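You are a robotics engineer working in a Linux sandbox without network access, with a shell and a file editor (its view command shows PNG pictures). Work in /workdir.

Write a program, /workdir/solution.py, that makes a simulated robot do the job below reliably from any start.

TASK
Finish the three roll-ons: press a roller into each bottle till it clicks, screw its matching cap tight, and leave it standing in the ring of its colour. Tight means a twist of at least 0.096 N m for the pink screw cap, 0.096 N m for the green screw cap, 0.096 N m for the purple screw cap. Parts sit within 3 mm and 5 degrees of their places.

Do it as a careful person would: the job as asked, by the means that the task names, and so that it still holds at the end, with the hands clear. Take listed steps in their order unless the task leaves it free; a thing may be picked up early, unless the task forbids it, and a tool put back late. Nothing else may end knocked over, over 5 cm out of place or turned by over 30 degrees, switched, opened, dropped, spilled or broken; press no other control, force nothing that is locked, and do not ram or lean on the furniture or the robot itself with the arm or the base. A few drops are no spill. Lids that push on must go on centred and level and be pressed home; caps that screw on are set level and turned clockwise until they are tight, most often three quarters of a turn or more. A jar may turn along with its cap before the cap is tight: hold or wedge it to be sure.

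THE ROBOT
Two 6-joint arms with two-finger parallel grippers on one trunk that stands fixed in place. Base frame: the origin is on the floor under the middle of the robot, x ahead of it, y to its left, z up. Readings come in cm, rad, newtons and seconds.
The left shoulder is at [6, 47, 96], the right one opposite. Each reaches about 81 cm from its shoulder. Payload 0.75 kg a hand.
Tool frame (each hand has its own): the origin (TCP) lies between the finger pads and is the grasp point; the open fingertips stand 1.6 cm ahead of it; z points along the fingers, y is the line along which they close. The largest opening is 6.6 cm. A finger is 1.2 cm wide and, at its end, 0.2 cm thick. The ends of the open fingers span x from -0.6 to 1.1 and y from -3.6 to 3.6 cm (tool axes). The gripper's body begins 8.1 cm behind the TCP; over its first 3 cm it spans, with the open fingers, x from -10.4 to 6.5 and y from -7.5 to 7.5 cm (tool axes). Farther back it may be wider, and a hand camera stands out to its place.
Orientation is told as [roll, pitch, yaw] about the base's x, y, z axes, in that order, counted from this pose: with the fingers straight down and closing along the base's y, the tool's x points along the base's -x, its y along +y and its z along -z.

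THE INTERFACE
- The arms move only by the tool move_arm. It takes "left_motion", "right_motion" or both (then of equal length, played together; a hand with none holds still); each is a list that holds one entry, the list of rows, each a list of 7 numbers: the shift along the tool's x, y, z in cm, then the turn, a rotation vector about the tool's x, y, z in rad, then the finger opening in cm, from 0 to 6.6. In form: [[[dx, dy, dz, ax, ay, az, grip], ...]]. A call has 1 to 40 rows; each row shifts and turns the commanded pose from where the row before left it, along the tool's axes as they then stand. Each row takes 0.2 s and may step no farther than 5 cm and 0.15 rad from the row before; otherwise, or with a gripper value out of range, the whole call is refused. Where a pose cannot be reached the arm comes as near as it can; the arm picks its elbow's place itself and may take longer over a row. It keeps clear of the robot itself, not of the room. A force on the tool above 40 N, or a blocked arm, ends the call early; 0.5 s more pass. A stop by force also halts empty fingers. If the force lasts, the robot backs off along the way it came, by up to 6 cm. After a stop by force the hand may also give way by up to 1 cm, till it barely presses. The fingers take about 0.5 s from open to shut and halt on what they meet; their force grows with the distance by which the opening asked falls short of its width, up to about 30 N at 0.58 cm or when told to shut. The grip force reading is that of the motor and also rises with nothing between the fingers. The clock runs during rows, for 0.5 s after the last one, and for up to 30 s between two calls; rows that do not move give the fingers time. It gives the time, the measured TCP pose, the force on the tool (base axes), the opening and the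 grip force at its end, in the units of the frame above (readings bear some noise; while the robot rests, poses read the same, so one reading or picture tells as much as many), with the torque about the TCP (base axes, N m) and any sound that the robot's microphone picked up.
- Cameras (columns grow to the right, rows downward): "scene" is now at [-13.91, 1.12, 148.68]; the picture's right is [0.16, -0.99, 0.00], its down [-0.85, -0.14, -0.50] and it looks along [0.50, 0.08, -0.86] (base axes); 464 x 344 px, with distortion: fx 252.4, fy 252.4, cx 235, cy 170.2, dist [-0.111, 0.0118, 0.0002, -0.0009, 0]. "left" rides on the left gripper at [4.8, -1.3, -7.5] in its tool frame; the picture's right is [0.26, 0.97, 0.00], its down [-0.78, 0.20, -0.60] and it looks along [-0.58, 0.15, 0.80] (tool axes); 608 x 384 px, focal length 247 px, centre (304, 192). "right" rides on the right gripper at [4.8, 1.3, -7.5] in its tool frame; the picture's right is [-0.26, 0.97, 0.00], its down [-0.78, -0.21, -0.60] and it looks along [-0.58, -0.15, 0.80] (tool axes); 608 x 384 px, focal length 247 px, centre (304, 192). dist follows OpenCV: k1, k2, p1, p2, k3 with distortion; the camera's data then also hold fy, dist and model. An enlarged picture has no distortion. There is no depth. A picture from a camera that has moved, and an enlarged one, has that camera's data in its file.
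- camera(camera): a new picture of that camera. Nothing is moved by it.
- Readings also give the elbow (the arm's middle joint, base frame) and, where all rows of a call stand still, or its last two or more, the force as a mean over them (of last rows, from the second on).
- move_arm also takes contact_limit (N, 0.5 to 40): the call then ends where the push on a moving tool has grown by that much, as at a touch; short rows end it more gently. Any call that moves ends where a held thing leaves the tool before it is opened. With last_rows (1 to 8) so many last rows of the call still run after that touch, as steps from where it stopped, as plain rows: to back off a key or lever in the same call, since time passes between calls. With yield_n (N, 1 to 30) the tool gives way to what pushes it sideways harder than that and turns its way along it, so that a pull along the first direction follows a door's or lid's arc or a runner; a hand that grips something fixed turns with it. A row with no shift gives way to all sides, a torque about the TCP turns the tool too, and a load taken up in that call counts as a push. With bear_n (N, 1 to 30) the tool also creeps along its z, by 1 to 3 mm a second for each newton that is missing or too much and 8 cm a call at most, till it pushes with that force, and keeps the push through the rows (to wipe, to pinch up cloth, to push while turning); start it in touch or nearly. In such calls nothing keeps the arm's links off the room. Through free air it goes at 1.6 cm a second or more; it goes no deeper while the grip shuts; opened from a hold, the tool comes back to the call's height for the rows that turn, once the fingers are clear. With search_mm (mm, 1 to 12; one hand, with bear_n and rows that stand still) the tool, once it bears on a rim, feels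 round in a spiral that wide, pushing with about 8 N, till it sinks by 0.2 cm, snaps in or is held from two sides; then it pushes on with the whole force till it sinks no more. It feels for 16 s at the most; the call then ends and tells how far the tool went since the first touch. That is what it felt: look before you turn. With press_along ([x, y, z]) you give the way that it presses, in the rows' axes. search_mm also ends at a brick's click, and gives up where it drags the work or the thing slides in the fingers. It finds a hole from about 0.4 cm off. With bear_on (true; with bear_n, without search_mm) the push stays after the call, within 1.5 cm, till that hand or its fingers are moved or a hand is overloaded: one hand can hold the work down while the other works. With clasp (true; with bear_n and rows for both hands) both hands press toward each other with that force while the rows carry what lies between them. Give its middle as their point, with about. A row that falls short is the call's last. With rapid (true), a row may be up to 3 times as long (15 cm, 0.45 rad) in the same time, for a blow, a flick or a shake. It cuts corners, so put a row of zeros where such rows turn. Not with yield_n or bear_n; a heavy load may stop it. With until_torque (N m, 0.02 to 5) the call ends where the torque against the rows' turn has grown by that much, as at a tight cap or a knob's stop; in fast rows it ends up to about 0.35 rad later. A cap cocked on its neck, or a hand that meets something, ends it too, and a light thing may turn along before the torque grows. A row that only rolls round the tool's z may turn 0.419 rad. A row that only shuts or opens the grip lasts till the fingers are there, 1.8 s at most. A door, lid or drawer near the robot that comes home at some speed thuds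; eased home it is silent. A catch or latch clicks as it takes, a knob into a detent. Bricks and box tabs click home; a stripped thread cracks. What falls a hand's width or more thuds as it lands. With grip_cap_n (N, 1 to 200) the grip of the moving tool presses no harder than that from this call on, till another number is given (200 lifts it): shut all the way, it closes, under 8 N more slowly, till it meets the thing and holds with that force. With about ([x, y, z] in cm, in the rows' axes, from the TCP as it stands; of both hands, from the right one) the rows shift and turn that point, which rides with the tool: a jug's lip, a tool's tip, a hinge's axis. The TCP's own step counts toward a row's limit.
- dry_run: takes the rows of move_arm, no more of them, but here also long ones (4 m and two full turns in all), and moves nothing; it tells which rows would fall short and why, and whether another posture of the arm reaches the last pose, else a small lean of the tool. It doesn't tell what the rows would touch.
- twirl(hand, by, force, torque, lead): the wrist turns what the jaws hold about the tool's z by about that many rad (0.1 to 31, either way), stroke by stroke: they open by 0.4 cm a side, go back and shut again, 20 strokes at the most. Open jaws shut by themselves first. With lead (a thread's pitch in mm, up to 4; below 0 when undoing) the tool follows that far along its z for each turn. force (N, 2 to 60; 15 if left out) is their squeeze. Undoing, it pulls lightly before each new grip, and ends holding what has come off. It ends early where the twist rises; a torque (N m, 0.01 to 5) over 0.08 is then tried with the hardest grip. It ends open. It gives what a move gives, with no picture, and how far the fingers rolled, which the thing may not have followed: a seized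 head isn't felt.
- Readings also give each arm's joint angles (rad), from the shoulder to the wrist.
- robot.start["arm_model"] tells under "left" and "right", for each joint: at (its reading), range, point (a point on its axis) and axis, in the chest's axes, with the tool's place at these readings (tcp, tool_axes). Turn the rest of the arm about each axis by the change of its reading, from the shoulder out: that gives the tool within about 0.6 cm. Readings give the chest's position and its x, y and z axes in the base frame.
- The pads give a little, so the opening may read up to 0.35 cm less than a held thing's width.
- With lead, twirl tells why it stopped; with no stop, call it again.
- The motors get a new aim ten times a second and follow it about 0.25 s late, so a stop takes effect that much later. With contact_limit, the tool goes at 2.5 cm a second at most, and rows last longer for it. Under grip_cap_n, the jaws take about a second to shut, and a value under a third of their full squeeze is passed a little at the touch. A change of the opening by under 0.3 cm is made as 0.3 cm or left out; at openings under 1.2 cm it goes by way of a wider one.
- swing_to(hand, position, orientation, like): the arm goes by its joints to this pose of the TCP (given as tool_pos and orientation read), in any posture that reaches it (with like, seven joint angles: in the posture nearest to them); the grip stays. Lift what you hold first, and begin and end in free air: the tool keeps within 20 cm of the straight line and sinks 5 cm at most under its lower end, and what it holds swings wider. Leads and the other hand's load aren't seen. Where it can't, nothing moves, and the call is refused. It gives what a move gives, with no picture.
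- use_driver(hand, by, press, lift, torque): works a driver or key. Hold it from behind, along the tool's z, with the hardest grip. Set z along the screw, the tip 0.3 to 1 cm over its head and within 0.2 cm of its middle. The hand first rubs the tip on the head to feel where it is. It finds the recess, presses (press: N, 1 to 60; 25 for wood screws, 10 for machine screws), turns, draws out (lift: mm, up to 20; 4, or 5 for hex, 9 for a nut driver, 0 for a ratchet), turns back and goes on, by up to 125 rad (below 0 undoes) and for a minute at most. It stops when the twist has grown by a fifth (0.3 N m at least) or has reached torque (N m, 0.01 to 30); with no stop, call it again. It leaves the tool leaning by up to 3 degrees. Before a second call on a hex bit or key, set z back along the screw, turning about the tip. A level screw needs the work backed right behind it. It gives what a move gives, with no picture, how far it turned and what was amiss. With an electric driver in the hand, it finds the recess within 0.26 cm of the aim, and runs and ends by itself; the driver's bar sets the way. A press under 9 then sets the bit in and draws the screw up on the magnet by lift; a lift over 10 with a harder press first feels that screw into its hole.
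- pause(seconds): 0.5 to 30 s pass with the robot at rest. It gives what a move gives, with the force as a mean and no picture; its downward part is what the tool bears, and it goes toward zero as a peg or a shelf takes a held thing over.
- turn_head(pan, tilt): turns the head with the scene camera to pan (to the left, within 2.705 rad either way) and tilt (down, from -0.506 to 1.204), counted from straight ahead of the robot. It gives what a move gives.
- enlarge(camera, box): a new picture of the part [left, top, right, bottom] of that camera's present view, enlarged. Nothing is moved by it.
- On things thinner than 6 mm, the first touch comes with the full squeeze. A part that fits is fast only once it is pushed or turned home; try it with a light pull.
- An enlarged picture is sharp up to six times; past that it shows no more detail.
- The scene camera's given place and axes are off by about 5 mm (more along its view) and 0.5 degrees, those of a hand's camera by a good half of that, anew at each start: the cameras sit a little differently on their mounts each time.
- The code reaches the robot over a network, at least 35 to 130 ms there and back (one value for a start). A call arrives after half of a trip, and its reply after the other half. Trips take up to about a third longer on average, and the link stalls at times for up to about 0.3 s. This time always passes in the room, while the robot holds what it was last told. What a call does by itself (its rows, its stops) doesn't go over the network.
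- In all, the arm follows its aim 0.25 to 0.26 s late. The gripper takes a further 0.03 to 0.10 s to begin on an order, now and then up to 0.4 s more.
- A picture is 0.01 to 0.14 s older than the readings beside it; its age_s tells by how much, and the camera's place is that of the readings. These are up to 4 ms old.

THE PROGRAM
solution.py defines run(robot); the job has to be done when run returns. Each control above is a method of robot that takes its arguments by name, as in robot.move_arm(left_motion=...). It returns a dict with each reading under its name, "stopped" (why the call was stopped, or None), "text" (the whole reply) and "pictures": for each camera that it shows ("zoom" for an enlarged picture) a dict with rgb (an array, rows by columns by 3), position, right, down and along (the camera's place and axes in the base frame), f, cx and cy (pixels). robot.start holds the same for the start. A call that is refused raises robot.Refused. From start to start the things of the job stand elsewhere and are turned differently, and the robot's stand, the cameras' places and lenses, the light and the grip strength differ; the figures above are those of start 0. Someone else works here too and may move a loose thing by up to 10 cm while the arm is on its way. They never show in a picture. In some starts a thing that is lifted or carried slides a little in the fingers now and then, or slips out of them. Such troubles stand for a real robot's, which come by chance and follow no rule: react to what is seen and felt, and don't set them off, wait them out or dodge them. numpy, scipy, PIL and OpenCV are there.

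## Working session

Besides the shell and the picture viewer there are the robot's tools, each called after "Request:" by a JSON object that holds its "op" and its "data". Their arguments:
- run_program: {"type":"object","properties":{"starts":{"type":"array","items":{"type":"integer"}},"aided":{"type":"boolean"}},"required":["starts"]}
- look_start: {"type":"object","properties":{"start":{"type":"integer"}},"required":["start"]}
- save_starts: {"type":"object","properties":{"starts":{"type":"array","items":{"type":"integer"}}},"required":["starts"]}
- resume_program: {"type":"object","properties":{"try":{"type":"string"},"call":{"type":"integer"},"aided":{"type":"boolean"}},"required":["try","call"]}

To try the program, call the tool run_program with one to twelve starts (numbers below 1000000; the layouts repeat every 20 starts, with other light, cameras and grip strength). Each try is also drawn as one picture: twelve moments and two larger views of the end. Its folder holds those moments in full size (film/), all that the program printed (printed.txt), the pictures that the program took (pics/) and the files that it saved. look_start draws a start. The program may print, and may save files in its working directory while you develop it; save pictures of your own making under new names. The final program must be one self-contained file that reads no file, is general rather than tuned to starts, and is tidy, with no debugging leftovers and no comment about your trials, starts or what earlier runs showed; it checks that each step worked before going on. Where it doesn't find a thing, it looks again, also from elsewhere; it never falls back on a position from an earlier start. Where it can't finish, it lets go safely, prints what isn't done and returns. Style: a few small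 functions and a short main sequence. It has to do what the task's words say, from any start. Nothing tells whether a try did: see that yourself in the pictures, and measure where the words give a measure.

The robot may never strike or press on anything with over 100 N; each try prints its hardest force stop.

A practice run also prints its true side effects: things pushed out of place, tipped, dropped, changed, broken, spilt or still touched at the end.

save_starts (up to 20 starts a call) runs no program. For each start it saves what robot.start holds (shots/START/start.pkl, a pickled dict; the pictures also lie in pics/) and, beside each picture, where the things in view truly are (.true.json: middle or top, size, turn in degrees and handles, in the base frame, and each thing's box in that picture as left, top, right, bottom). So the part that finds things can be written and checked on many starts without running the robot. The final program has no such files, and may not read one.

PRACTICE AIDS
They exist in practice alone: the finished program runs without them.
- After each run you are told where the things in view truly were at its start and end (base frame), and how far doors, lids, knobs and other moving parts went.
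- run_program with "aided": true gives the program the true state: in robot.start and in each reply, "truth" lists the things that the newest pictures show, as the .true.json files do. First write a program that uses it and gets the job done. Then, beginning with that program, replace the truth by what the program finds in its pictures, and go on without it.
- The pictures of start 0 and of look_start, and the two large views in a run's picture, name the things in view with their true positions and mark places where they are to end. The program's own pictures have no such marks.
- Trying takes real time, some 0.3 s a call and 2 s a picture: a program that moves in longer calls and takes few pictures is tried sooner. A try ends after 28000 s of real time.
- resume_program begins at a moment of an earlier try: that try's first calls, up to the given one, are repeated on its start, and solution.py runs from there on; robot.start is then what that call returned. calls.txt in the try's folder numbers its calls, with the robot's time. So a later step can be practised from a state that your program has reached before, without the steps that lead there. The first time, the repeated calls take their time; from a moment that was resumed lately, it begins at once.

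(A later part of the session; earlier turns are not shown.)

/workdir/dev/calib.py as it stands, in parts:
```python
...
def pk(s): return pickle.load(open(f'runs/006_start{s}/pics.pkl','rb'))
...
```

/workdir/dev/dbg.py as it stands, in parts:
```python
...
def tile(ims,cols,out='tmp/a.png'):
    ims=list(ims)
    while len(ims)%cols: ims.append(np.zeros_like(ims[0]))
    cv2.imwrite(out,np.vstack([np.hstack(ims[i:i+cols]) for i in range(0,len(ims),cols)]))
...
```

View /workdir/tmp/a.png

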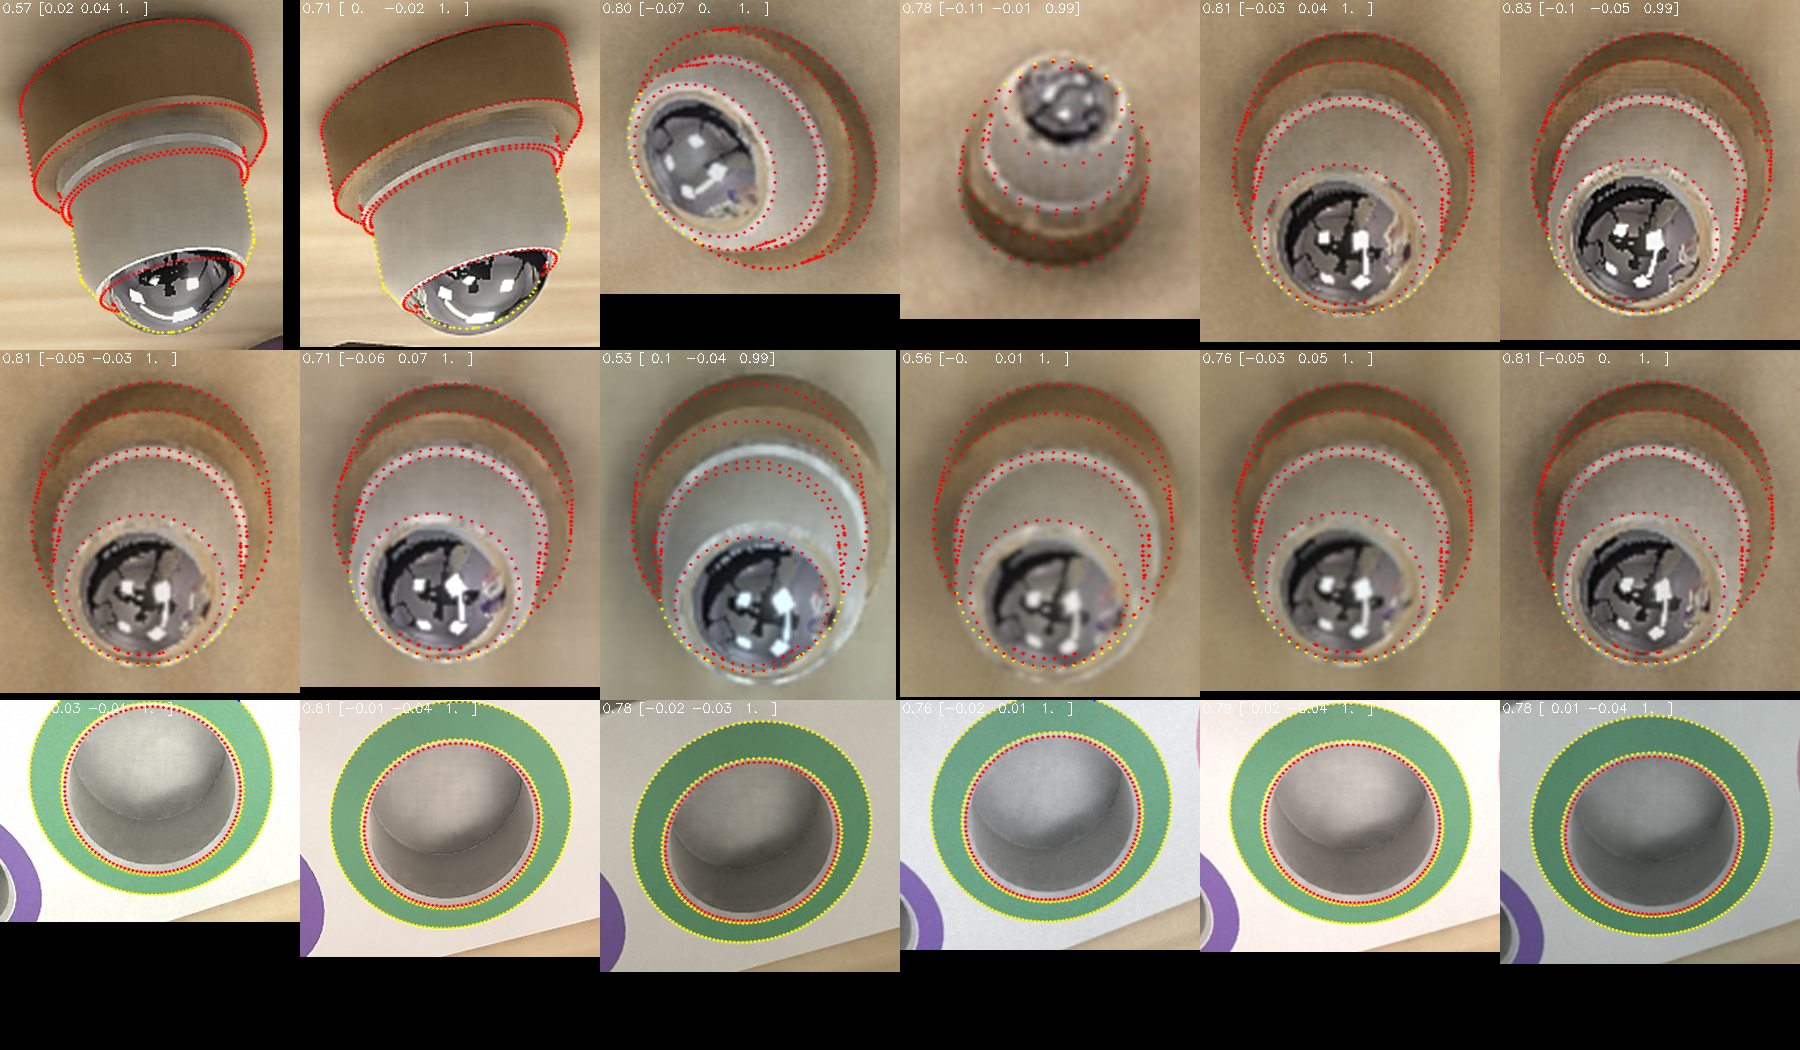

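```bash
cd /workdir; ls; ls dev tmp runs; cat dev/head.py dev/vision.py dev/shapes.py
```

```text
dev
pics
runs
shots
solution.py
start0
tmp
dev:
base0.py
calib.py
dbg.py
e1.py
e2.py
e3.py
e4.py
head.py
jarm0.py
kin0.py
mont.py
shapes.py
vision.py

runs:
002_start0
003_start0
004_start0
005_start0
006_start1
006_start12
006_start14
006_start15
006_start17
006_start3
006_start6
006_start9

tmp:
a.png
b.png
id.py
m0.png
m1.png
pnp0.py
reach.py
t1.py
t2.py
t3.py
v.py
import cv2
import numpy as np
from scipy.ndimage import gaussian_filter1d, map_coordinates
from scipy.spatial.transform import Rotation

UP = np.array([0.0, 0.0, 1.0])
DOWN = np.diag([-1.0, 1.0, -1.0])
HUES = {"purple": 58, "green": -132, "pink": 7}
WOOD = np.array([0.09, -0.19])


def unit(v):
    return v / np.maximum(np.linalg.norm(v, axis=-1, keepdims=True), 1e-9)


def turn(vector):
    return Rotation.from_rotvec(vector).as_matrix()


def turn_of(matrix):
    return Rotation.from_matrix(matrix).as_rotvec()


def between(a, b):
    """The shortest rotation vector that takes direction a to direction b."""
    return unit(np.cross(a, b)) * np.arctan2(np.linalg.norm(np.cross(a, b)), a @ b)


class Shape:
    """A round body: its profile (radius, height, painted) from foot to top, and circles that show on it."""

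    def __init__(self, profile, marks=(), flat=False, dish=0.0):
        self.r, self.z, self.paint = np.array(profile, float).T
        self.z = self.z + 1e-5 * np.arange(len(self.z))
        self.marks, self.flat, self.dish = marks, flat, dish
        self.height, self.radius = self.z[-1], self.r.max()

    def hit(self, points, directions, both_ways=False, margin=-0.015):
        """Which rays, given in the body's own axes, pass through it."""
        steps = np.geomspace(0.05, 16, 90)
        steps = np.r_[steps, -steps] if both_ways else steps
        p = points[:, None] + directions[:, None] * steps[:, None]
        reach = np.interp(p[..., 2], self.z, self.r + margin, left=-1, right=-1)
        return ((np.hypot(p[..., 0], p[..., 1]) < reach) & (p[..., 2] < self.height - self.dish)).any(1)

    def edges(self, eye, gap):
        """Rows of (point, tangent, outward, painted outline) as seen from eye = (x, 0, z)."""
        normals = unit(np.c_[np.diff(self.z), -np.diff(self.r)])
        rows = []

        def add(r, z, phi, along, normal, paint):
            r, z, phi = np.broadcast_arrays(r, z, phi)
            c, s, one = np.cos(phi), np.sin(phi), np.ones(len(phi))
            tangent = np.c_[-s, c, 0 * s] if along is None else np.c_[along[0] * c, along[0] * s, along[1] * one]
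            rows.append(np.c_[r * c, r * s, z, tangent, normal[0] * c, normal[0] * s, normal[1] * one, paint * one])

        def circle(r):
            return np.linspace(-np.pi, np.pi, max(12, int(2 * np.pi * r / gap)), endpoint=False)

        for i, (nr, nz) in enumerate(normals):
            r, z, length = self.r[i], self.z[i], np.hypot(self.r[i + 1] - self.r[i], self.z[i + 1] - self.z[i])
            cosine = (r - nz / nr * (eye[2] - z)) / eye[0]
            if abs(cosine) < 1 and length > gap / 2:
                t = np.arange(gap / 2, length, gap)
                for side in (1, -1):
                    add(r - nz * t, z + nr * t, side * np.arccos(cosine), (-nz, nr), (nr, nz), self.paint[i])
            if i and r > 0:
                phi = circle(r)
                facing = [n[0] * (eye[0] * np.cos(phi) - r) + n[1] * (eye[2] - z) > 0 for n in normals[i - 1:i + 1]]
                add(r, z, phi[facing[0] != facing[1]], None, normals[i - 1] + normals[i], self.paint[i - 1:i + 1].max())
        for r, z, *away in self.marks:
            add(r, z, circle(r), None, away or (1, 0), 2 * bool(away))
        rows = np.vstack(rows)
        rows = rows[~self.hit(rows[:, :3], unit(eye - rows[:, :3]))]
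        behind = self.hit(rows[:, :3], unit(eye - rows[:, :3]), True)
        rows[:, 9] = (rows[:, 9] == 2) | ((rows[:, 9] == 1) & ~behind)
        return rows


class Thing:
    """A shape of some colour with its foot at a place and its axis in a direction."""

    def __init__(self, shape, colour, foot, axis=UP):
        self.shape, self.colour, self.foot, self.axis = shape, colour, np.array(foot, float), unit(np.array(axis, float))
        self.match = 0.0

    def at(self, height):
        return self.foot + height * self.axis

    def moved(self, rotation, shift):
        return Thing(self.shape, self.colour, rotation @ self.foot + shift, rotation @ self.axis)

    def axes(self, eye):
        y = unit(np.cross(self.axis, eye - self.foot + [1e-6, 2e-6, 0]))
        return np.array([np.cross(y, self.axis), y, self.axis])

    def hides(self, points, eye):
        axes = self.axes(eye)
        return self.shape.hit((points - self.foot) @ axes.T, unit(eye - points) @ axes.T, margin=0.08)


def chroma(rgb):
    light = np.log(cv2.GaussianBlur(rgb, (0, 0), 0.8) + 8)
    return light[..., [0, 2]] - light[..., [1]]


def colour_cast(rgb):
    """The tint of a camera, from the yellowest large surface in its picture: the wooden board."""
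    tints = chroma(rgb.astype(np.float32))[rgb.max(2) > 70]
    yellow = tints @ unit(WOOD)
    counts, levels = np.histogram(yellow, 100, (-0.2, 0.8))
    share = gaussian_filter1d(counts / len(yellow), 2)
    peaks = [i for i in range(1, 99) if share[i - 1] <= share[i] > max(share[i + 1], 0.003)]
    return np.median(tints[abs(yellow - levels[peaks[-1]]) < 0.05], 0) - WOOD


class View:
    """A picture without distortion, and its camera."""

    def __init__(self, picture, cast, shift=0.0):
        self.rgb = picture["rgb"].astype(np.float32)
        self.axes = Rotation.from_matrix([picture[k] for k in ("right", "down", "along")]).as_matrix()
        self.eye = np.array(picture["position"]) + shift
        self.f, self.centre = picture["f"], np.array([picture["cx"], picture["cy"]]) - 0.5
        self.tint = chroma(self.rgb) - cast
        self.free = np.ones(self.rgb.shape[:2], np.uint8)

    def project(self, points):
        p = (points - self.eye) @ self.axes.T
        return p[..., :2] / np.maximum(p[..., 2:], 0.5) * self.f + self.centre

    def ray(self, pixel):
        return np.append((pixel - self.centre) / self.f, 1) @ self.axes

    def depth(self, point):
        return (point - self.eye) @ self.axes[2]

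    def paint(self, colour):
        """How much each pixel looks like that colour, from 0 to 1."""
        a, b = self.tint[..., 0], self.tint[..., 1]
        if colour == "white":
            return np.clip(1.6 - np.hypot(a, b) / 0.11, 0, 1)
        c, s = np.cos(np.radians(HUES[colour])), np.sin(np.radians(HUES[colour]))
        return np.clip((a * c + b * s - 1.3 * abs(b * c - a * s) - 0.06) / 0.12, 0, 1)

    def sample(self, image, pixels):
        return map_coordinates(image, np.moveaxis(pixels, -1, 0)[::-1], order=1, mode="constant")

    def outline(self, thing, others=(), gap=4.0):
        """A thing's visible edges: points, their pixels, the outward direction there, and which border its paint."""
        axes = thing.axes(self.eye)
        size = max(self.depth(thing.at(thing.shape.height / 2)), 3) / self.f
        rows = thing.shape.edges(axes @ (self.eye - thing.foot), np.clip(gap * size, 0.03, 0.3))
        for other in others:
            rows = rows[~other.hides(rows[:, :3] @ axes + thing.foot, self.eye)]
        points = rows[:, :3] @ axes + thing.foot
        pixels = self.project(points)
        tangent, outward = (self.project(points + 0.01 * rows[:, k:k + 3] @ axes) - pixels for k in (3, 6))
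        normals = unit(tangent)[:, ::-1] * [1, -1]
        normals *= np.where((normals * outward).sum(1) < 0, -1, 1)[:, None]
        return points, pixels, normals, rows[:, 9] > 0

    def scores(self, thing):
        """How well a thing's outline fits its colour for each shift in the picture, and the pixel that is not shifted."""
        _, pixels, normals, painted = self.outline(thing, gap=2)
        pixels, normals = pixels[painted], normals[painted]
        size = thing.shape.radius * self.f / self.depth(thing.at(thing.shape.height / 2))
        shrink = min(1.0, 14 / size)
        band = 0.2 if thing.shape.flat else 0.3
        middle = self.project(thing.at(thing.shape.height / 2))
        reach = int(abs(pixels - middle).max() * shrink) + 7
        mask = np.zeros((2 * reach + 1, 2 * reach + 1), np.float32)
        for offset in (-band, -band / 2, band / 2, band):
            spots = np.rint((pixels - middle + normals * offset * size / (1 + thing.shape.flat)) * shrink).astype(int) + reach
            np.add.at(mask, (spots[:, 1], spots[:, 0]), -np.sign(offset) / (2 * len(pixels)))
        paint = cv2.resize(self.paint(thing.colour) * self.free, None, fx=shrink, fy=shrink, interpolation=cv2.INTER_AREA)
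        score = cv2.filter2D(paint, -1, mask, borderType=cv2.BORDER_CONSTANT)
        return cv2.resize(score, self.free.shape[::-1], interpolation=cv2.INTER_CUBIC), middle

    def search(self, thing, within):
        """Slides a thing to where its colour shows best, within so many cm."""
        best, middle = None, thing.at(thing.shape.height / 2)
        depth = self.depth(middle)
        rows, columns = np.indices(self.free.shape)
        for deeper in np.linspace(-1, 1, 5) * min(0.7 * within, 0.25 * depth):
            trial = thing.moved(np.eye(3), (middle - self.eye) * deeper / depth)
            score, (u, v) = self.scores(trial)
            score = score - 0.15 * (np.hypot(columns - u, rows - v) * depth / self.f / within) ** 4
            pixel = np.array(np.unravel_index(score.argmax(), score.shape))[::-1]
            if best is None or score.max() > best.match:
                best = thing.moved(np.eye(3), self.eye + self.ray(pixel) * (depth + deeper) - middle)
                best.match = score.max()
        return best

    def nearest_edges(self, pixels, normals, reach, paint, painted, rough):
        """How far out along each normal the best edge lies, how strong it is, and whether it is in plain view."""
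        steps = np.arange(-np.ceil(reach) - 5, np.ceil(reach) + 6)
        sideways = normals[:, None, None, ::-1] * [1, -1] * np.array([-1.5, 0, 1.5])[:, None]
        spots = pixels[:, None, None] + normals[:, None, None] * steps[:, None, None] + sideways

        def slope(layer, blur):
            return gaussian_filter1d(self.sample(layer, spots).mean(2), blur, order=1)

        border = np.maximum(-slope(paint, 1.6), 0) / 0.06
        strength = border if rough else np.linalg.norm([slope(self.rgb[..., k], 1.0) for k in range(3)], axis=0) / 3
        crest = (strength >= np.roll(strength, 1, 1)) & (strength >= np.roll(strength, -1, 1)) & (abs(steps) <= reach + 0.5)
        merit = crest * np.sqrt(strength) * np.exp(-0.5 * (steps / reach) ** 2)
        merit[painted] *= np.clip(border[painted], 0.1, 1)
        n, k = np.arange(len(pixels)), np.clip(merit.argmax(1), 1, len(steps) - 2)
        before, peak, after = (strength[n, k + d] for d in (-1, 0, 1))
        found = steps[k] + np.clip(0.5 * (before - after) / np.minimum(before - 2 * peak + after, -1e-6), -0.5, 0.5)
        clear = self.sample(self.free, pixels + normals * found[:, None]) * self.sample(self.free, pixels) > 0
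        return found, np.clip(peak - 0.3, 0, 1) * (merit[n, k] > 0) * clear, clear

    def refine(self, thing, lean, others=(), roam=1.0, rough=True):
        """Fits place and axis to the edges; lean (rad) and roam (cm) tell how far off they may be."""
        first, height = thing, thing.shape.height / 2
        size = thing.shape.radius * self.f / self.depth(thing.at(height))
        paint = self.paint(thing.colour)
        for stage, reach in enumerate([0.25, 0.18, 0.12, 0.08] * rough + [0.08, 0.06, 0.04, 0.03, 0.03], -4 * rough):
            reach = max(size * reach, 1.5)
            points, pixels, normals, painted = self.outline(thing, others)
            if stage < 0:
                points, pixels, normals, painted = points[painted], pixels[painted], normals[painted], painted[painted]
            if len(points) < 8:
                thing.match = 0.0
                return thing
            found, weight, clear = self.nearest_edges(pixels, normals, reach, paint, painted, stage < 0)
            middle, across = thing.at(height), thing.axes(self.eye)[:2]
            ways = [*np.eye(3), *(np.cross(a, points - middle) for a in across)]
            slope = np.array([((self.project(points + 1e-3 * w) - pixels) * normals).sum(1) / 1e-3 for w in ways]).T
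            hold = np.array([roam] * 3 + [lean] * 2) ** -2.0 * (0.05 * size ** 2 if stage < 0 else 4)
            back = np.r_[first.at(height) - middle, across @ between(thing.axis, first.axis)]
            step = np.zeros(5)
            for spread in np.geomspace(reach, max(reach / 4, 0.6), 6):
                w = weight / (1 + ((found - slope @ step) / spread) ** 2) ** 2
                step = np.linalg.solve(slope.T * w @ slope + np.diag(hold), slope.T * w @ found + hold * back)
            axis = turn(step[3:] @ across) @ thing.axis
            thing = Thing(thing.shape, thing.colour, middle + step[:3] - height * axis, axis)
        close = abs(found - slope @ step) < max(1.0, 0.015 * size)
        thing.match = (close * (weight > 0.2)).sum() / max(clear.sum(), 0.4 * len(clear))
        thing.doubt = np.sqrt(np.diag(np.linalg.inv(slope.T * w @ slope + np.diag(hold)))) * 2
        return thing

    def locate(self, thing, within, lean, others=()):
        """Finds a thing near where it is expected, trying several leans toward the camera."""
        start = self.search(thing, within)
        across, top = start.axes(self.eye)[:2], start.at(0.8 * start.shape.height)
        ways = [(0, 0)] + [(np.sin(a), np.cos(a)) for a in np.arange(6 * (lean > 0.04)) * np.pi / 3]
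        leans = [turn(0.9 * lean * np.array(way) @ across) for way in ways]
        best = max((self.refine(start.moved(r, top - r @ top), lean, others) for r in leans), key=lambda t: t.match)
        return self.refine(best, lean, others, rough=False)


BOTTLE_BODY = [(0, 0, 1), (1.5, 0, 1), (1.6, 0.1, 1), (1.6, 2.2, 0), (1.6, 5.4, 1), (1.6, 6.1, 1), (1.48, 6.33, 1), (1.0, 6.48, 1)]
BOTTLE = Shape(BOTTLE_BODY + [(1.02, 7.6, 1), (1.08, 7.62, 1), (1.0, 7.7, 1), (0, 7.7, 1)], [(0.8, 7.62, 0), (1.6, 2.2, 0), (1.6, 5.4, 0)])
CAP = Shape([(0, 0, 1), (1.45, 0, 1), (1.45, 3.38, 1), (1.33, 3.5, 1), (0, 3.5, 1)], [(1.45, 3.38, 0)])
```

```bash
cd /workdir; cat dev/base0.py dev/kin0.py dev/jarm0.py dev/e4.py dev/dbg.py dev/calib.py
```

```text
import numpy as np, cv2, pickle
from scipy.spatial.transform import Rotation as Ro
np.set_printoptions(precision=2, suppress=True, linewidth=200)
DOWN=np.diag([-1.,1.,-1.])
SH={'left':np.array([6.,47.,96.]),'right':np.array([6.,-47.,96.])}
def rot(v): return Ro.from_rotvec(v).as_matrix()
def rvec(R): return Ro.from_matrix(R).as_rotvec()
def pose(r,s): return np.array(r[s+'_tool_pos'],float), Ro.from_euler('xyz',r[s+'_orientation']).as_matrix()@DOWN
def aimR(s,p,tilt,roll=0,az=None):
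    d=np.array(p)-SH[s]
    if az is None: az=np.arctan2(d[1],d[0])
    return rot([0,0,az])@rot([0,-tilt,0])@DOWN@rot([0,0,roll])
class Arm:
    def __init__(self,robot,s):
        self.robot=robot; self.s=s; self.r=robot.start
        self.p,self.R=pose(self.r,s); self.g=min(6.6,self.r[s+'_opening'])
    def rows(self,p,R,g,step,turn,n=None):
        dv=rvec(self.R.T@R); dp=p-self.p
        if n is None: n=max(1,int(np.ceil(max(np.linalg.norm(dp)/step,np.linalg.norm(dv)/turn))))
        return [list(map(float,np.r_[(self.R@rot(dv*i/n)).T@dp/n,dv/n,g])) for i in range(n)]
    def go(self,p=None,R=None,g=None,step=3,turn=0.12,wait=0,n=None,**kw):
        p=self.p if p is None else np.array(p,float); R=self.R if R is None else R; g=self.g if g is None else g
        rows=self.rows(p,R,g,step,turn,n)+[[0,0,0,0,0,0,float(g)]]*wait
        for i in range(0,len(rows),40):
            self.r=self.robot.move_arm(**{self.s+'_motion':[rows[i:i+40]]},**kw)
            if self.r['stopped']: print('STOP',self.r['stopped']); break
        self.p,self.R,self.g=p,R,g
        return self.r
    def show(self,tag=''):
        p,R=pose(self.r,self.s)
        print(tag,self.s,'cmd',self.p,'err',p-self.p,'rot',np.degrees(rvec(R@self.R.T)),'F',self.r[self.s+'_force'],'T',self.r[self.s+'_wrist_torque'],'op',self.r[self.s+'_opening'],self.r[self.s+'_grasp_force'])
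def proj(pic,X):
    R=np.array([pic['right'],pic['down'],pic['along']]); u=(np.array(X,float)-pic['position'])@R.T
    return u[...,:2]/u[...,2:]*pic['f']+[pic['cx'],pic['cy']]
def truth(r,name):
    return [t for t in r['truth'] if name in t['name']] if not isinstance(r['truth'],dict) else [t for t in r['truth']['things'] if name in t['name']]
class Kin:
    def __init__(self,m):
        k=[0,1,3,4,5,6]; self.k=k
        self.at=np.array(m['at'])[k]; self.pt=np.array(m['point'])[k]+[0,0,96.]; ax=np.array(m['axis'])[k]; self.ax=ax/np.linalg.norm(ax,axis=1)[:,None]
        self.tcp=np.array(m['tcp'])+[0,0,96.]; self.R0=Ro.from_matrix(np.array(m['tool_axes']).T).as_matrix(); self.rng=np.array(m['range'])[k]
    def fk(self,q):
        R=np.eye(3); t=np.zeros(3); A=[];P=[]
        for i in range(6):
            A.append(R@self.ax[i]); P.append(R@self.pt[i]+t)
            Ri=rot(self.ax[i]*(q[i]-self.at[i])); t=t+R@(self.pt[i]-Ri@self.pt[i]); R=R@Ri
        p=R@self.tcp+t; A=np.array(A);P=np.array(P)
        return p,R@self.R0,np.vstack([np.cross(A,p-P).T,A.T])
    def ik(self,p,R,q):
        q=np.array(q,float)
        for _ in range(30):
            p1,R1,J=self.fk(q); e=np.r_[p-p1,20*rvec(R@R1.T)]; J=J*np.array([1,1,1,20,20,20])[:,None]
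            if np.abs(e).max()<1e-4: break
            d=np.linalg.solve(J.T@J+0.01*np.eye(6),J.T@e); q+=d*min(1,0.3/np.abs(d).max())
        return q
KEYS=('time_s','left_','right_','chest','head','left joints','right joints')
def extra(r): return ' | '.join(l for l in r['text'].split('\n') if not l.startswith(KEYS))
class JArm(Arm):
    def __init__(self,robot,s):
        Arm.__init__(self,robot,s); self.k=Kin(robot.start['arm_model'][s]); self.qc=self.k.ik(self.p,self.R,self.qread())
    def qread(self): return np.array(self.r[self.s+'_joint angles'])[self.k.k]
    def qm(self): return self.k.ik(*pose(self.r,self.s),self.qread())
    def goq(self,q,g=None,rate=0.06,wait=0,**kw):
        g=self.g if g is None else g; q=np.array(q,float)
        n=max(1,int(np.ceil(np.abs((q-self.qc)*[1,1,1,.6,.6,.5]).max()/rate))); rows=[]
        for i in range(1,n+1):
            p,R,_=self.k.fk(self.qc+(q-self.qc)*i/n); rows+=self.rows(p,R,g,4.9,0.149); self.p,self.R=p,R
        rows+=[[0,0,0,0,0,0,float(g)]]*wait
        for i in range(0,len(rows),40):
            self.r=self.robot.move_arm(**{self.s+'_motion':[rows[i:i+40]]},**kw)
            if extra(self.r): print('TEXT',extra(self.r))
        self.qc=q; self.g=g; return self.r
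    def solve(self,p,tilt,roll=0,az=None):
        R=aimR(self.s,p,tilt,roll,az); q=self.qc.copy(); q[3]=0; q[5]=roll; q=self.k.ik(np.array(p,float),R,q)
        e=np.linalg.norm(self.k.fk(q)[0]-p)
        if e>0.05: print('IK miss',e)
        return q
def run(robot):
    L=JArm(robot,'left'); Rr=JArm(robot,'right'); T={}; pics=[]
    def note(r):
        for t in r.get('truth',[]): T[(t['name'],tuple(t['centre']))]=t
    def swing(A,p,tilt,g=None):
        q=A.solve(np.array(p,float),tilt); p,R,_=A.k.fk(q)
        A.r=robot.swing_to(hand=A.s,position=list(p),orientation=list(Ro.from_matrix(R@DOWN).as_euler('xyz')),like=list(np.insert(q,2,0)))
        A.p,A.R,A.qc=p,R,q
        if extra(A.r): print(extra(A.r))
    def shot(tag,cam,box=None):
        r=robot.camera(camera=cam) if box is None else robot.enlarge(camera=cam,box=box)
        note(r); p=list(r['pictures'].values())[0]; A=L if cam=='left' else Rr
        pics.append((tag,cam,p,pose(A.r,A.s),A.r[A.s+'_opening'],A.qread()))
    note(robot.start)
    swing(L,[28,42,103],0); swing(Rr,[28,-48,103],0)
    r=robot.turn_head(pan=-0.1,tilt=0.83)
    shot('scene','scene'); shot('survey','scene',[132,95,332,245])
    g=lambda n:np.array(sorted(t['centre'] for t in T.values() if n in t['name'])[0])
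    b=g('lavender'); swing(L,[b[0],b[1],95],0.15); swing(L,[b[0],b[1],88],0.15); shot('bottle','left'); shot('bottle','left',[150,10,450,200])
    b=g('roller'); swing(L,[b[0],b[1],92],0.15); swing(L,[b[0],b[1],82],0.15); shot('roller','left'); shot('roller','left',[150,10,450,200])
    swing(L,[b[0],b[1],95],0.15); swing(L,[28,42,103],0)
    b=g('green'); swing(Rr,[b[0]-4,b[1]-2,92],0.75); swing(Rr,[b[0]-3,b[1]-1,82],0.75); shot('cap','right'); shot('cap','right',[150,10,450,200])
    swing(Rr,[b[0]-4,b[1]-2,92],0.75)
    b=g('stand'); swing(Rr,[b[0],b[1],92],0.55); swing(Rr,[b[0],b[1],85],0.55); shot('ring','right'); shot('ring','right',[150,0,450,190])
    b=g('lavender'); swing(Rr,[b[0],b[1],94],0.55); swing(Rr,[b[0]-1,b[1]-1.5,87],0.55); shot('bottleR','right'); shot('bottleR','right',[140,0,460,200])
    Rr.go(g=2.8,wait=3); shot('fing','right'); Rr.go(g=0.0,wait=3); shot('fing','right')
    pickle.dump((list(T.values()),pics),open('pics.pkl','wb'))
import pickle,json,glob,sys,os
np.set_printoptions(precision=2,suppress=True,linewidth=200)
def loadpic(f):
    p=json.load(open(f[:-4]+'.json')); p['rgb']=cv2.imread(f)[:,:,::-1].copy(); return p
def draw(v,things,z=2,others=(),pad=25,size=None,text=''):
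    us=np.vstack([v.outline(t)[1] for t in things]); H,W=v.free.shape
    lo=np.clip(us.min(0)-pad,0,[W-10,H-10]).astype(int); hi=np.maximum(np.clip(us.max(0)+pad,0,[W,H]).astype(int),lo+10)
    if size: z=min(size[0]/(hi-lo)[0],size[1]/(hi-lo)[1])
    im=cv2.resize(v.rgb[lo[1]:hi[1],lo[0]:hi[0],::-1].astype(np.uint8),None,fx=z,fy=z,interpolation=cv2.INTER_CUBIC)
    for t in things:
        P,u,n,pa=v.outline(t,[o for o in list(things)+list(others) if o is not t]); fr=v.sample(v.free,u)>0
        for a,b,c in zip((u-lo+.5)*z-.5,pa,fr): cv2.circle(im,tuple((a*16).astype(int)),14,(255,0,0) if not c else (0,255,255) if b else (0,0,255),-1,cv2.LINE_AA,4)
    if size:
        c=np.zeros((size[1],size[0],3),np.uint8); c[:min(size[1],im.shape[0]),:min(size[0],im.shape[1])]=im[:size[1],:size[0]]; im=c
    for i,l in enumerate(text.split('\n')): cv2.putText(im,l,(2,12+13*i),0,.42,(255,255,255),1)
    return im
def tile(ims,cols,out='tmp/a.png'):
    ims=list(ims)
    while len(ims)%cols: ims.append(np.zeros_like(ims[0]))
    cv2.imwrite(out,np.vstack([np.hstack(ims[i:i+cols]) for i in range(0,len(ims),cols)]))
def unwarp(v,t,z0,z1,rmax,s=200,mode='sil'):
    ax=t.axes(v.eye); e=ax@(v.eye-t.foot)
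    Z,Rr=np.meshgrid(np.arange(z1,z0,-1/s),np.arange(-rmax,rmax,1/s),indexing='ij')
    c=abs(Rr)/e[0]; P=np.dstack([abs(Rr)*c,Rr*np.sqrt(1-c*c),Z])
    u=v.project(P@ax+t.foot).astype(np.float32); im=cv2.remap(v.rgb,u[...,0],u[...,1],cv2.INTER_CUBIC)[:,:,::-1].clip(0,255).astype(np.uint8).copy()
    g=im.copy()
    for r in np.arange(-2.4,2.41,.2):
        x=int(round((r+rmax)*s)); cv2.line(g,(x,0),(x,g.shape[0]),(255,255,0)); cv2.putText(im,f'{abs(r):.1f}',(x-10,10),0,.35,(0,255,255))
    for z in np.arange(-2,12,.2):
        y=int(round((z1-z)*s)); cv2.line(g,(0,y),(g.shape[1],y),(255,255,0)); cv2.putText(im,f'{z:.1f}',(0,y+4),0,.35,(0,255,255))
    print('eye',e)
    return cv2.addWeighted(im,.8,g,.2,0)
from scipy.spatial import cKDTree
def calibrate(make,par,obs,fixed=(),rounds=4,lean=.1):
    """obs: list of [view, thing, others]; par dict"""
    names=[k for k in par if k not in fixed]; par=dict(par)
    for rd in range(rounds):
        H=np.eye(len(names))*(1/0.05)**2; g=np.zeros(len(names)); rms=[]
        for o in obs:
            v=o[0]; t=o[1]=v.refine(Thing(make(par),o[1].colour,o[1].foot,o[1].axis),lean,rough=False)
            P,u,n,pa=v.outline(t); size=t.shape.radius*v.f/v.depth(t.at(t.shape.height/2)); reach=max(2,size*(.06 if rd<2 else .03))
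            f,w,_=v.nearest_edges(u,n,reach,v.paint(t.colour),pa,False); E=u+n*f[:,None]
            def res(t):
                _,u2,n2,_=v.outline(t,gap=1.5); i=cKDTree(np.c_[u2,n2*4]).query(np.c_[u,n*4])[1]; return ((E-u2[i])*n2[i]).sum(1)
            r0=res(t); cols=[]; h=.004
            for k in names: cols.append((res(Thing(make({**par,k:par[k]+h}),t.colour,t.foot,t.axis))-r0)/h)
            for e in np.eye(3): cols.append((res(t.moved(np.eye(3),e*h))-r0)/h)
            for a in t.axes(v.eye)[:2]: cols.append((res(Thing(t.shape,t.colour,t.foot,turn(a*.001)@t.axis))-r0)/.001)
            J=np.array(cols).T; lim=v.f/v.depth(t.at(t.shape.height/2))*2.5; w=w*(abs(J[:,:-2]).max(1)<lim)/(1+(r0/(reach/2.5))**2)**2
            A=J.T*w@J; b=J.T*w@r0; m=len(names); S=np.linalg.solve(A[m:,m:],np.c_[A[m:,:m],b[m:]])
            H+=A[:m,:m]-A[:m,m:]@S[:,:m]; g+=b[:m]-A[:m,m:]@S[:,m]; rms.append(t.match)
        d=-np.linalg.solve(H,g)
        for k,x in zip(names,d): par[k]=round(float(par[k]+x),3)
        print(rd,'match',np.mean(rms).round(3),par)
    return par
def pk(s): return pickle.load(open(f'runs/006_start{s}/pics.pkl','rb'))
def tr(T,n): return np.array(sorted(t['centre'] for t in T if n in t['name'])[0][:2]+[74.9])
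SS=[1,3,6,9,12,14,15,17]
```

View /workdir/start0/pics/000_scene.png

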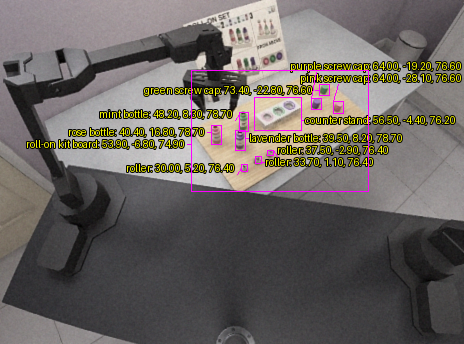

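```bash
cd /workdir; cat tmp/t3.py; cat > tmp/f1.py <<'E'
exec(open('dev/head.py').read()); exec(open('dev/vision.py').read()); exec(open('dev/dbg.py').read()); exec(open('dev/calib.py').read())
T,P=pk(1)
ims=[P[i][2]['rgb'][:,:,::-1].copy() for i in (2,3,10,11,12,13)]
tile(ims,2)
for i in (2,3,10,11,12,13): print(P[i][0],P[i][1],P[i][4],P[i][2]['f'],P[i][2]['cx'],P[i][2]['cy'])
E
python tmp/f1.py
```

```text
for f in 'head vision shapes dbg calib'.split(): exec(open(f'dev/{f}.py').read())
def ball(p): 
    a0=np.arcsin(np.clip((p['h2']-p['zb'])/p['rb'],-1,1)); return [(p['rb']*np.cos(a)*(a<1.57),p['zb']+p['rb']*np.sin(a),1) for a in np.linspace(a0,np.pi/2,7)]
def mk(p): return Shape([(0,-.2,0),(p['rc'],-.2,0),(p['rc'],p['c0'],0),(p['rc2'],p['c1'],0),(1.05,p['c1'],1),(1.05,p['f1'],1),(p['rh'],p['f1'],1),(p['rh'],p['h1'],1),(p['rl'],p['h2'],1)]+ball(p),[(p['rc'],p['c0']),(1.05,p['f1']),(p['rh'],p['f1']),(p['rl'],p['h2'])])
par=dict(rc=1.33,c0=.62,rc2=1.27,c1=.7,f1=1.0,rh=.97,h1=1.75,rl=.81,h2=2.05,rb=.78,zb=1.72)
obs=[]; z=np.zeros(2)
def add(v,t,w=2.5): t=v.locate(t,w,.08); obs.append([v,t])
for f,p in [('004_start0/pics/182',[37.5,-2.9]),('004_start0/pics/183',[33.7,1.1]),('002_start0/pics/004',[33.7,1.1]),('002_start0/pics/002',[33.7,1.1])]:
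    add(View(loadpic(f'runs/{f}_zoom.png'),z),Thing(mk(par),'white',p+[75.1]),1.5)
for s in SS:
    T,pics=pk(s); add(View(pics[5][2],colour_cast(pics[4][2]['rgb'])),Thing(mk(par),'white',tr(T,'roller')+[0,0,.2]))
calibrate(mk,par,obs,rounds=5)
ims=[draw(v,[t],size=(300,350),text=f'{t.match:.2f} {t.axis}',pad=12) for v,t in obs[:12]]
def mk(p): return Shape([(0,0,1),(p['ro'],0,1),(p['ro'],0.01,1),(0,0.01,1)],[(p['ri'],.02,-1,0),(p['rw'],.02)],flat=True)
par=dict(ro=2.45,ri=1.9,rw=1.75); obs=[]
for s in SS:
    T,pics=pk(s); add(View(pics[9][2],colour_cast(pics[8][2]['rgb'])),Thing(mk(par),'green',tr(T,'stand')+[0,0,2.6]))
par=calibrate(mk,par,obs,rounds=3,fixed=['ro'])
for v,t in obs:
    e=np.array([np.cos(-.8),np.sin(-.8),0])*5.6; a=v.locate(t.moved(np.eye(3),e),1,.03); a=v.locate(Thing(t.shape,'purple',t.foot+e,t.axis),1,.03); print(t.foot,t.axis,a.axis,np.linalg.norm(a.foot-t.foot),(a.foot-t.foot)@t.axis,a.match)
tile(ims+[draw(v,[t],size=(300,350),text=f'{t.match:.2f} {t.axis}') for v,t in obs[:6]],6)
bottle left 6.6 247.4 304.0 192.0
bottle left 6.6 500.0 312.1 367.8
bottleR right 6.6 247.4 304.0 192.0
bottleR right 6.6 470.0 311.6 364.8
fing right 2.79 247.4 304.0 192.0
fing right 0.0 247.4 304.0 192.0
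```

View /workdir/tmp/a.png

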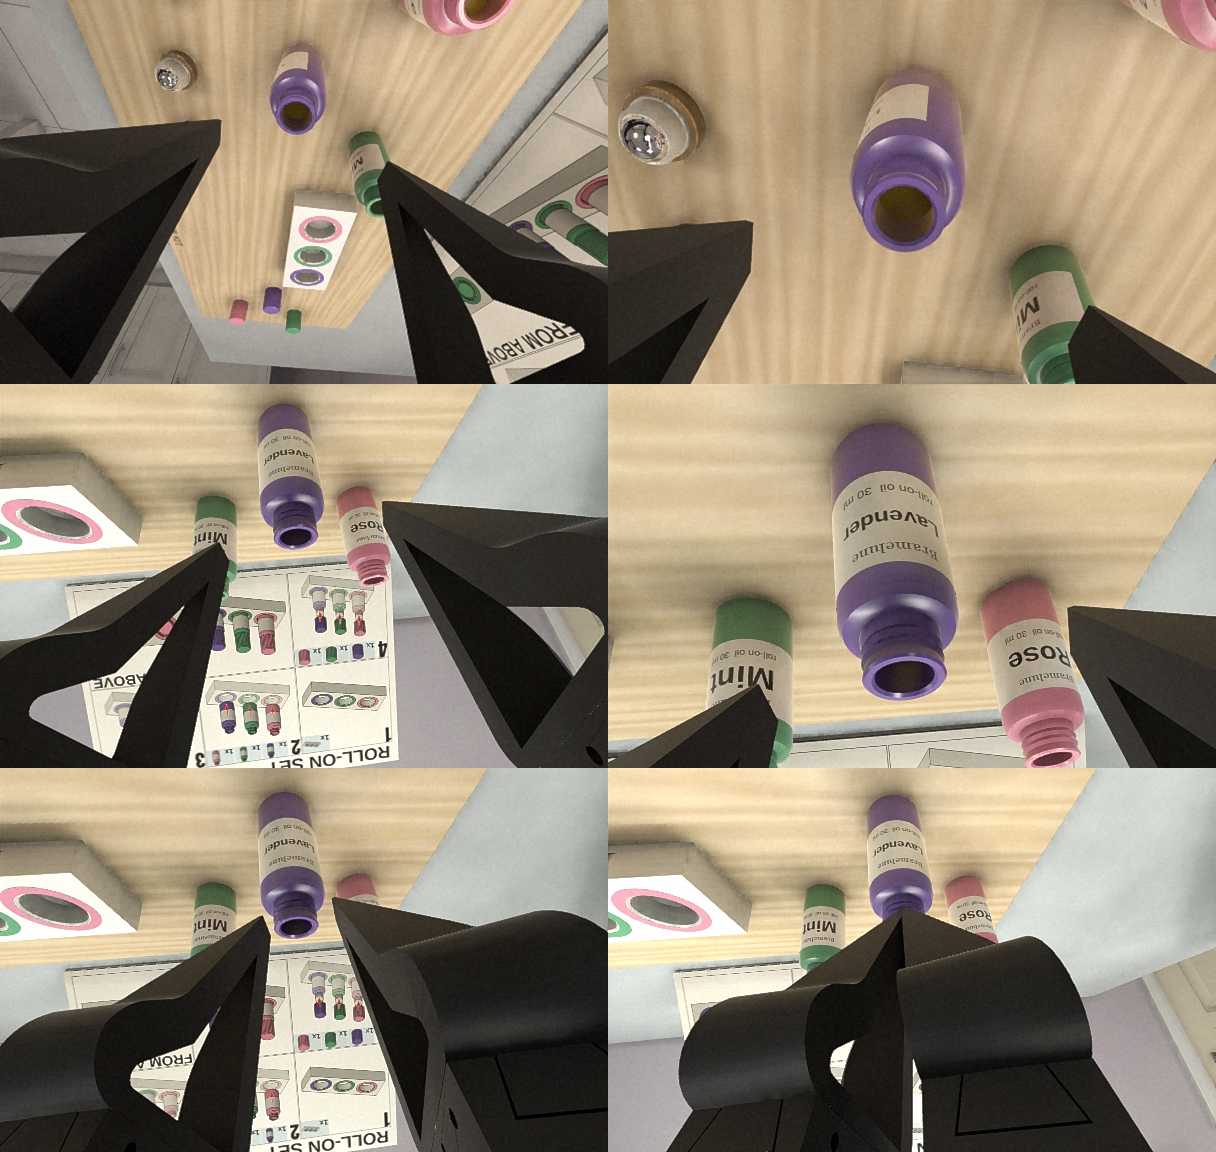

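```bash
cd /workdir; cat > tmp/f1.py <<'E'
exec(open('dev/head.py').read()); exec(open('dev/vision.py').read()); exec(open('dev/dbg.py').read()); exec(open('dev/calib.py').read())
T,P=pk(1)
ims=[]
for i in (2,10,12,13):
    im=P[i][2]['rgb'][90:290,150:460,::-1].astype(np.float32)
    ims.append(cv2.resize((255*(im/255)**0.5).astype(np.uint8),None,fx=2.4,fy=2.4,interpolation=cv2.INTER_CUBIC))
tile(ims,2)
E
python tmp/f1.py
```

```text
(no output)
```

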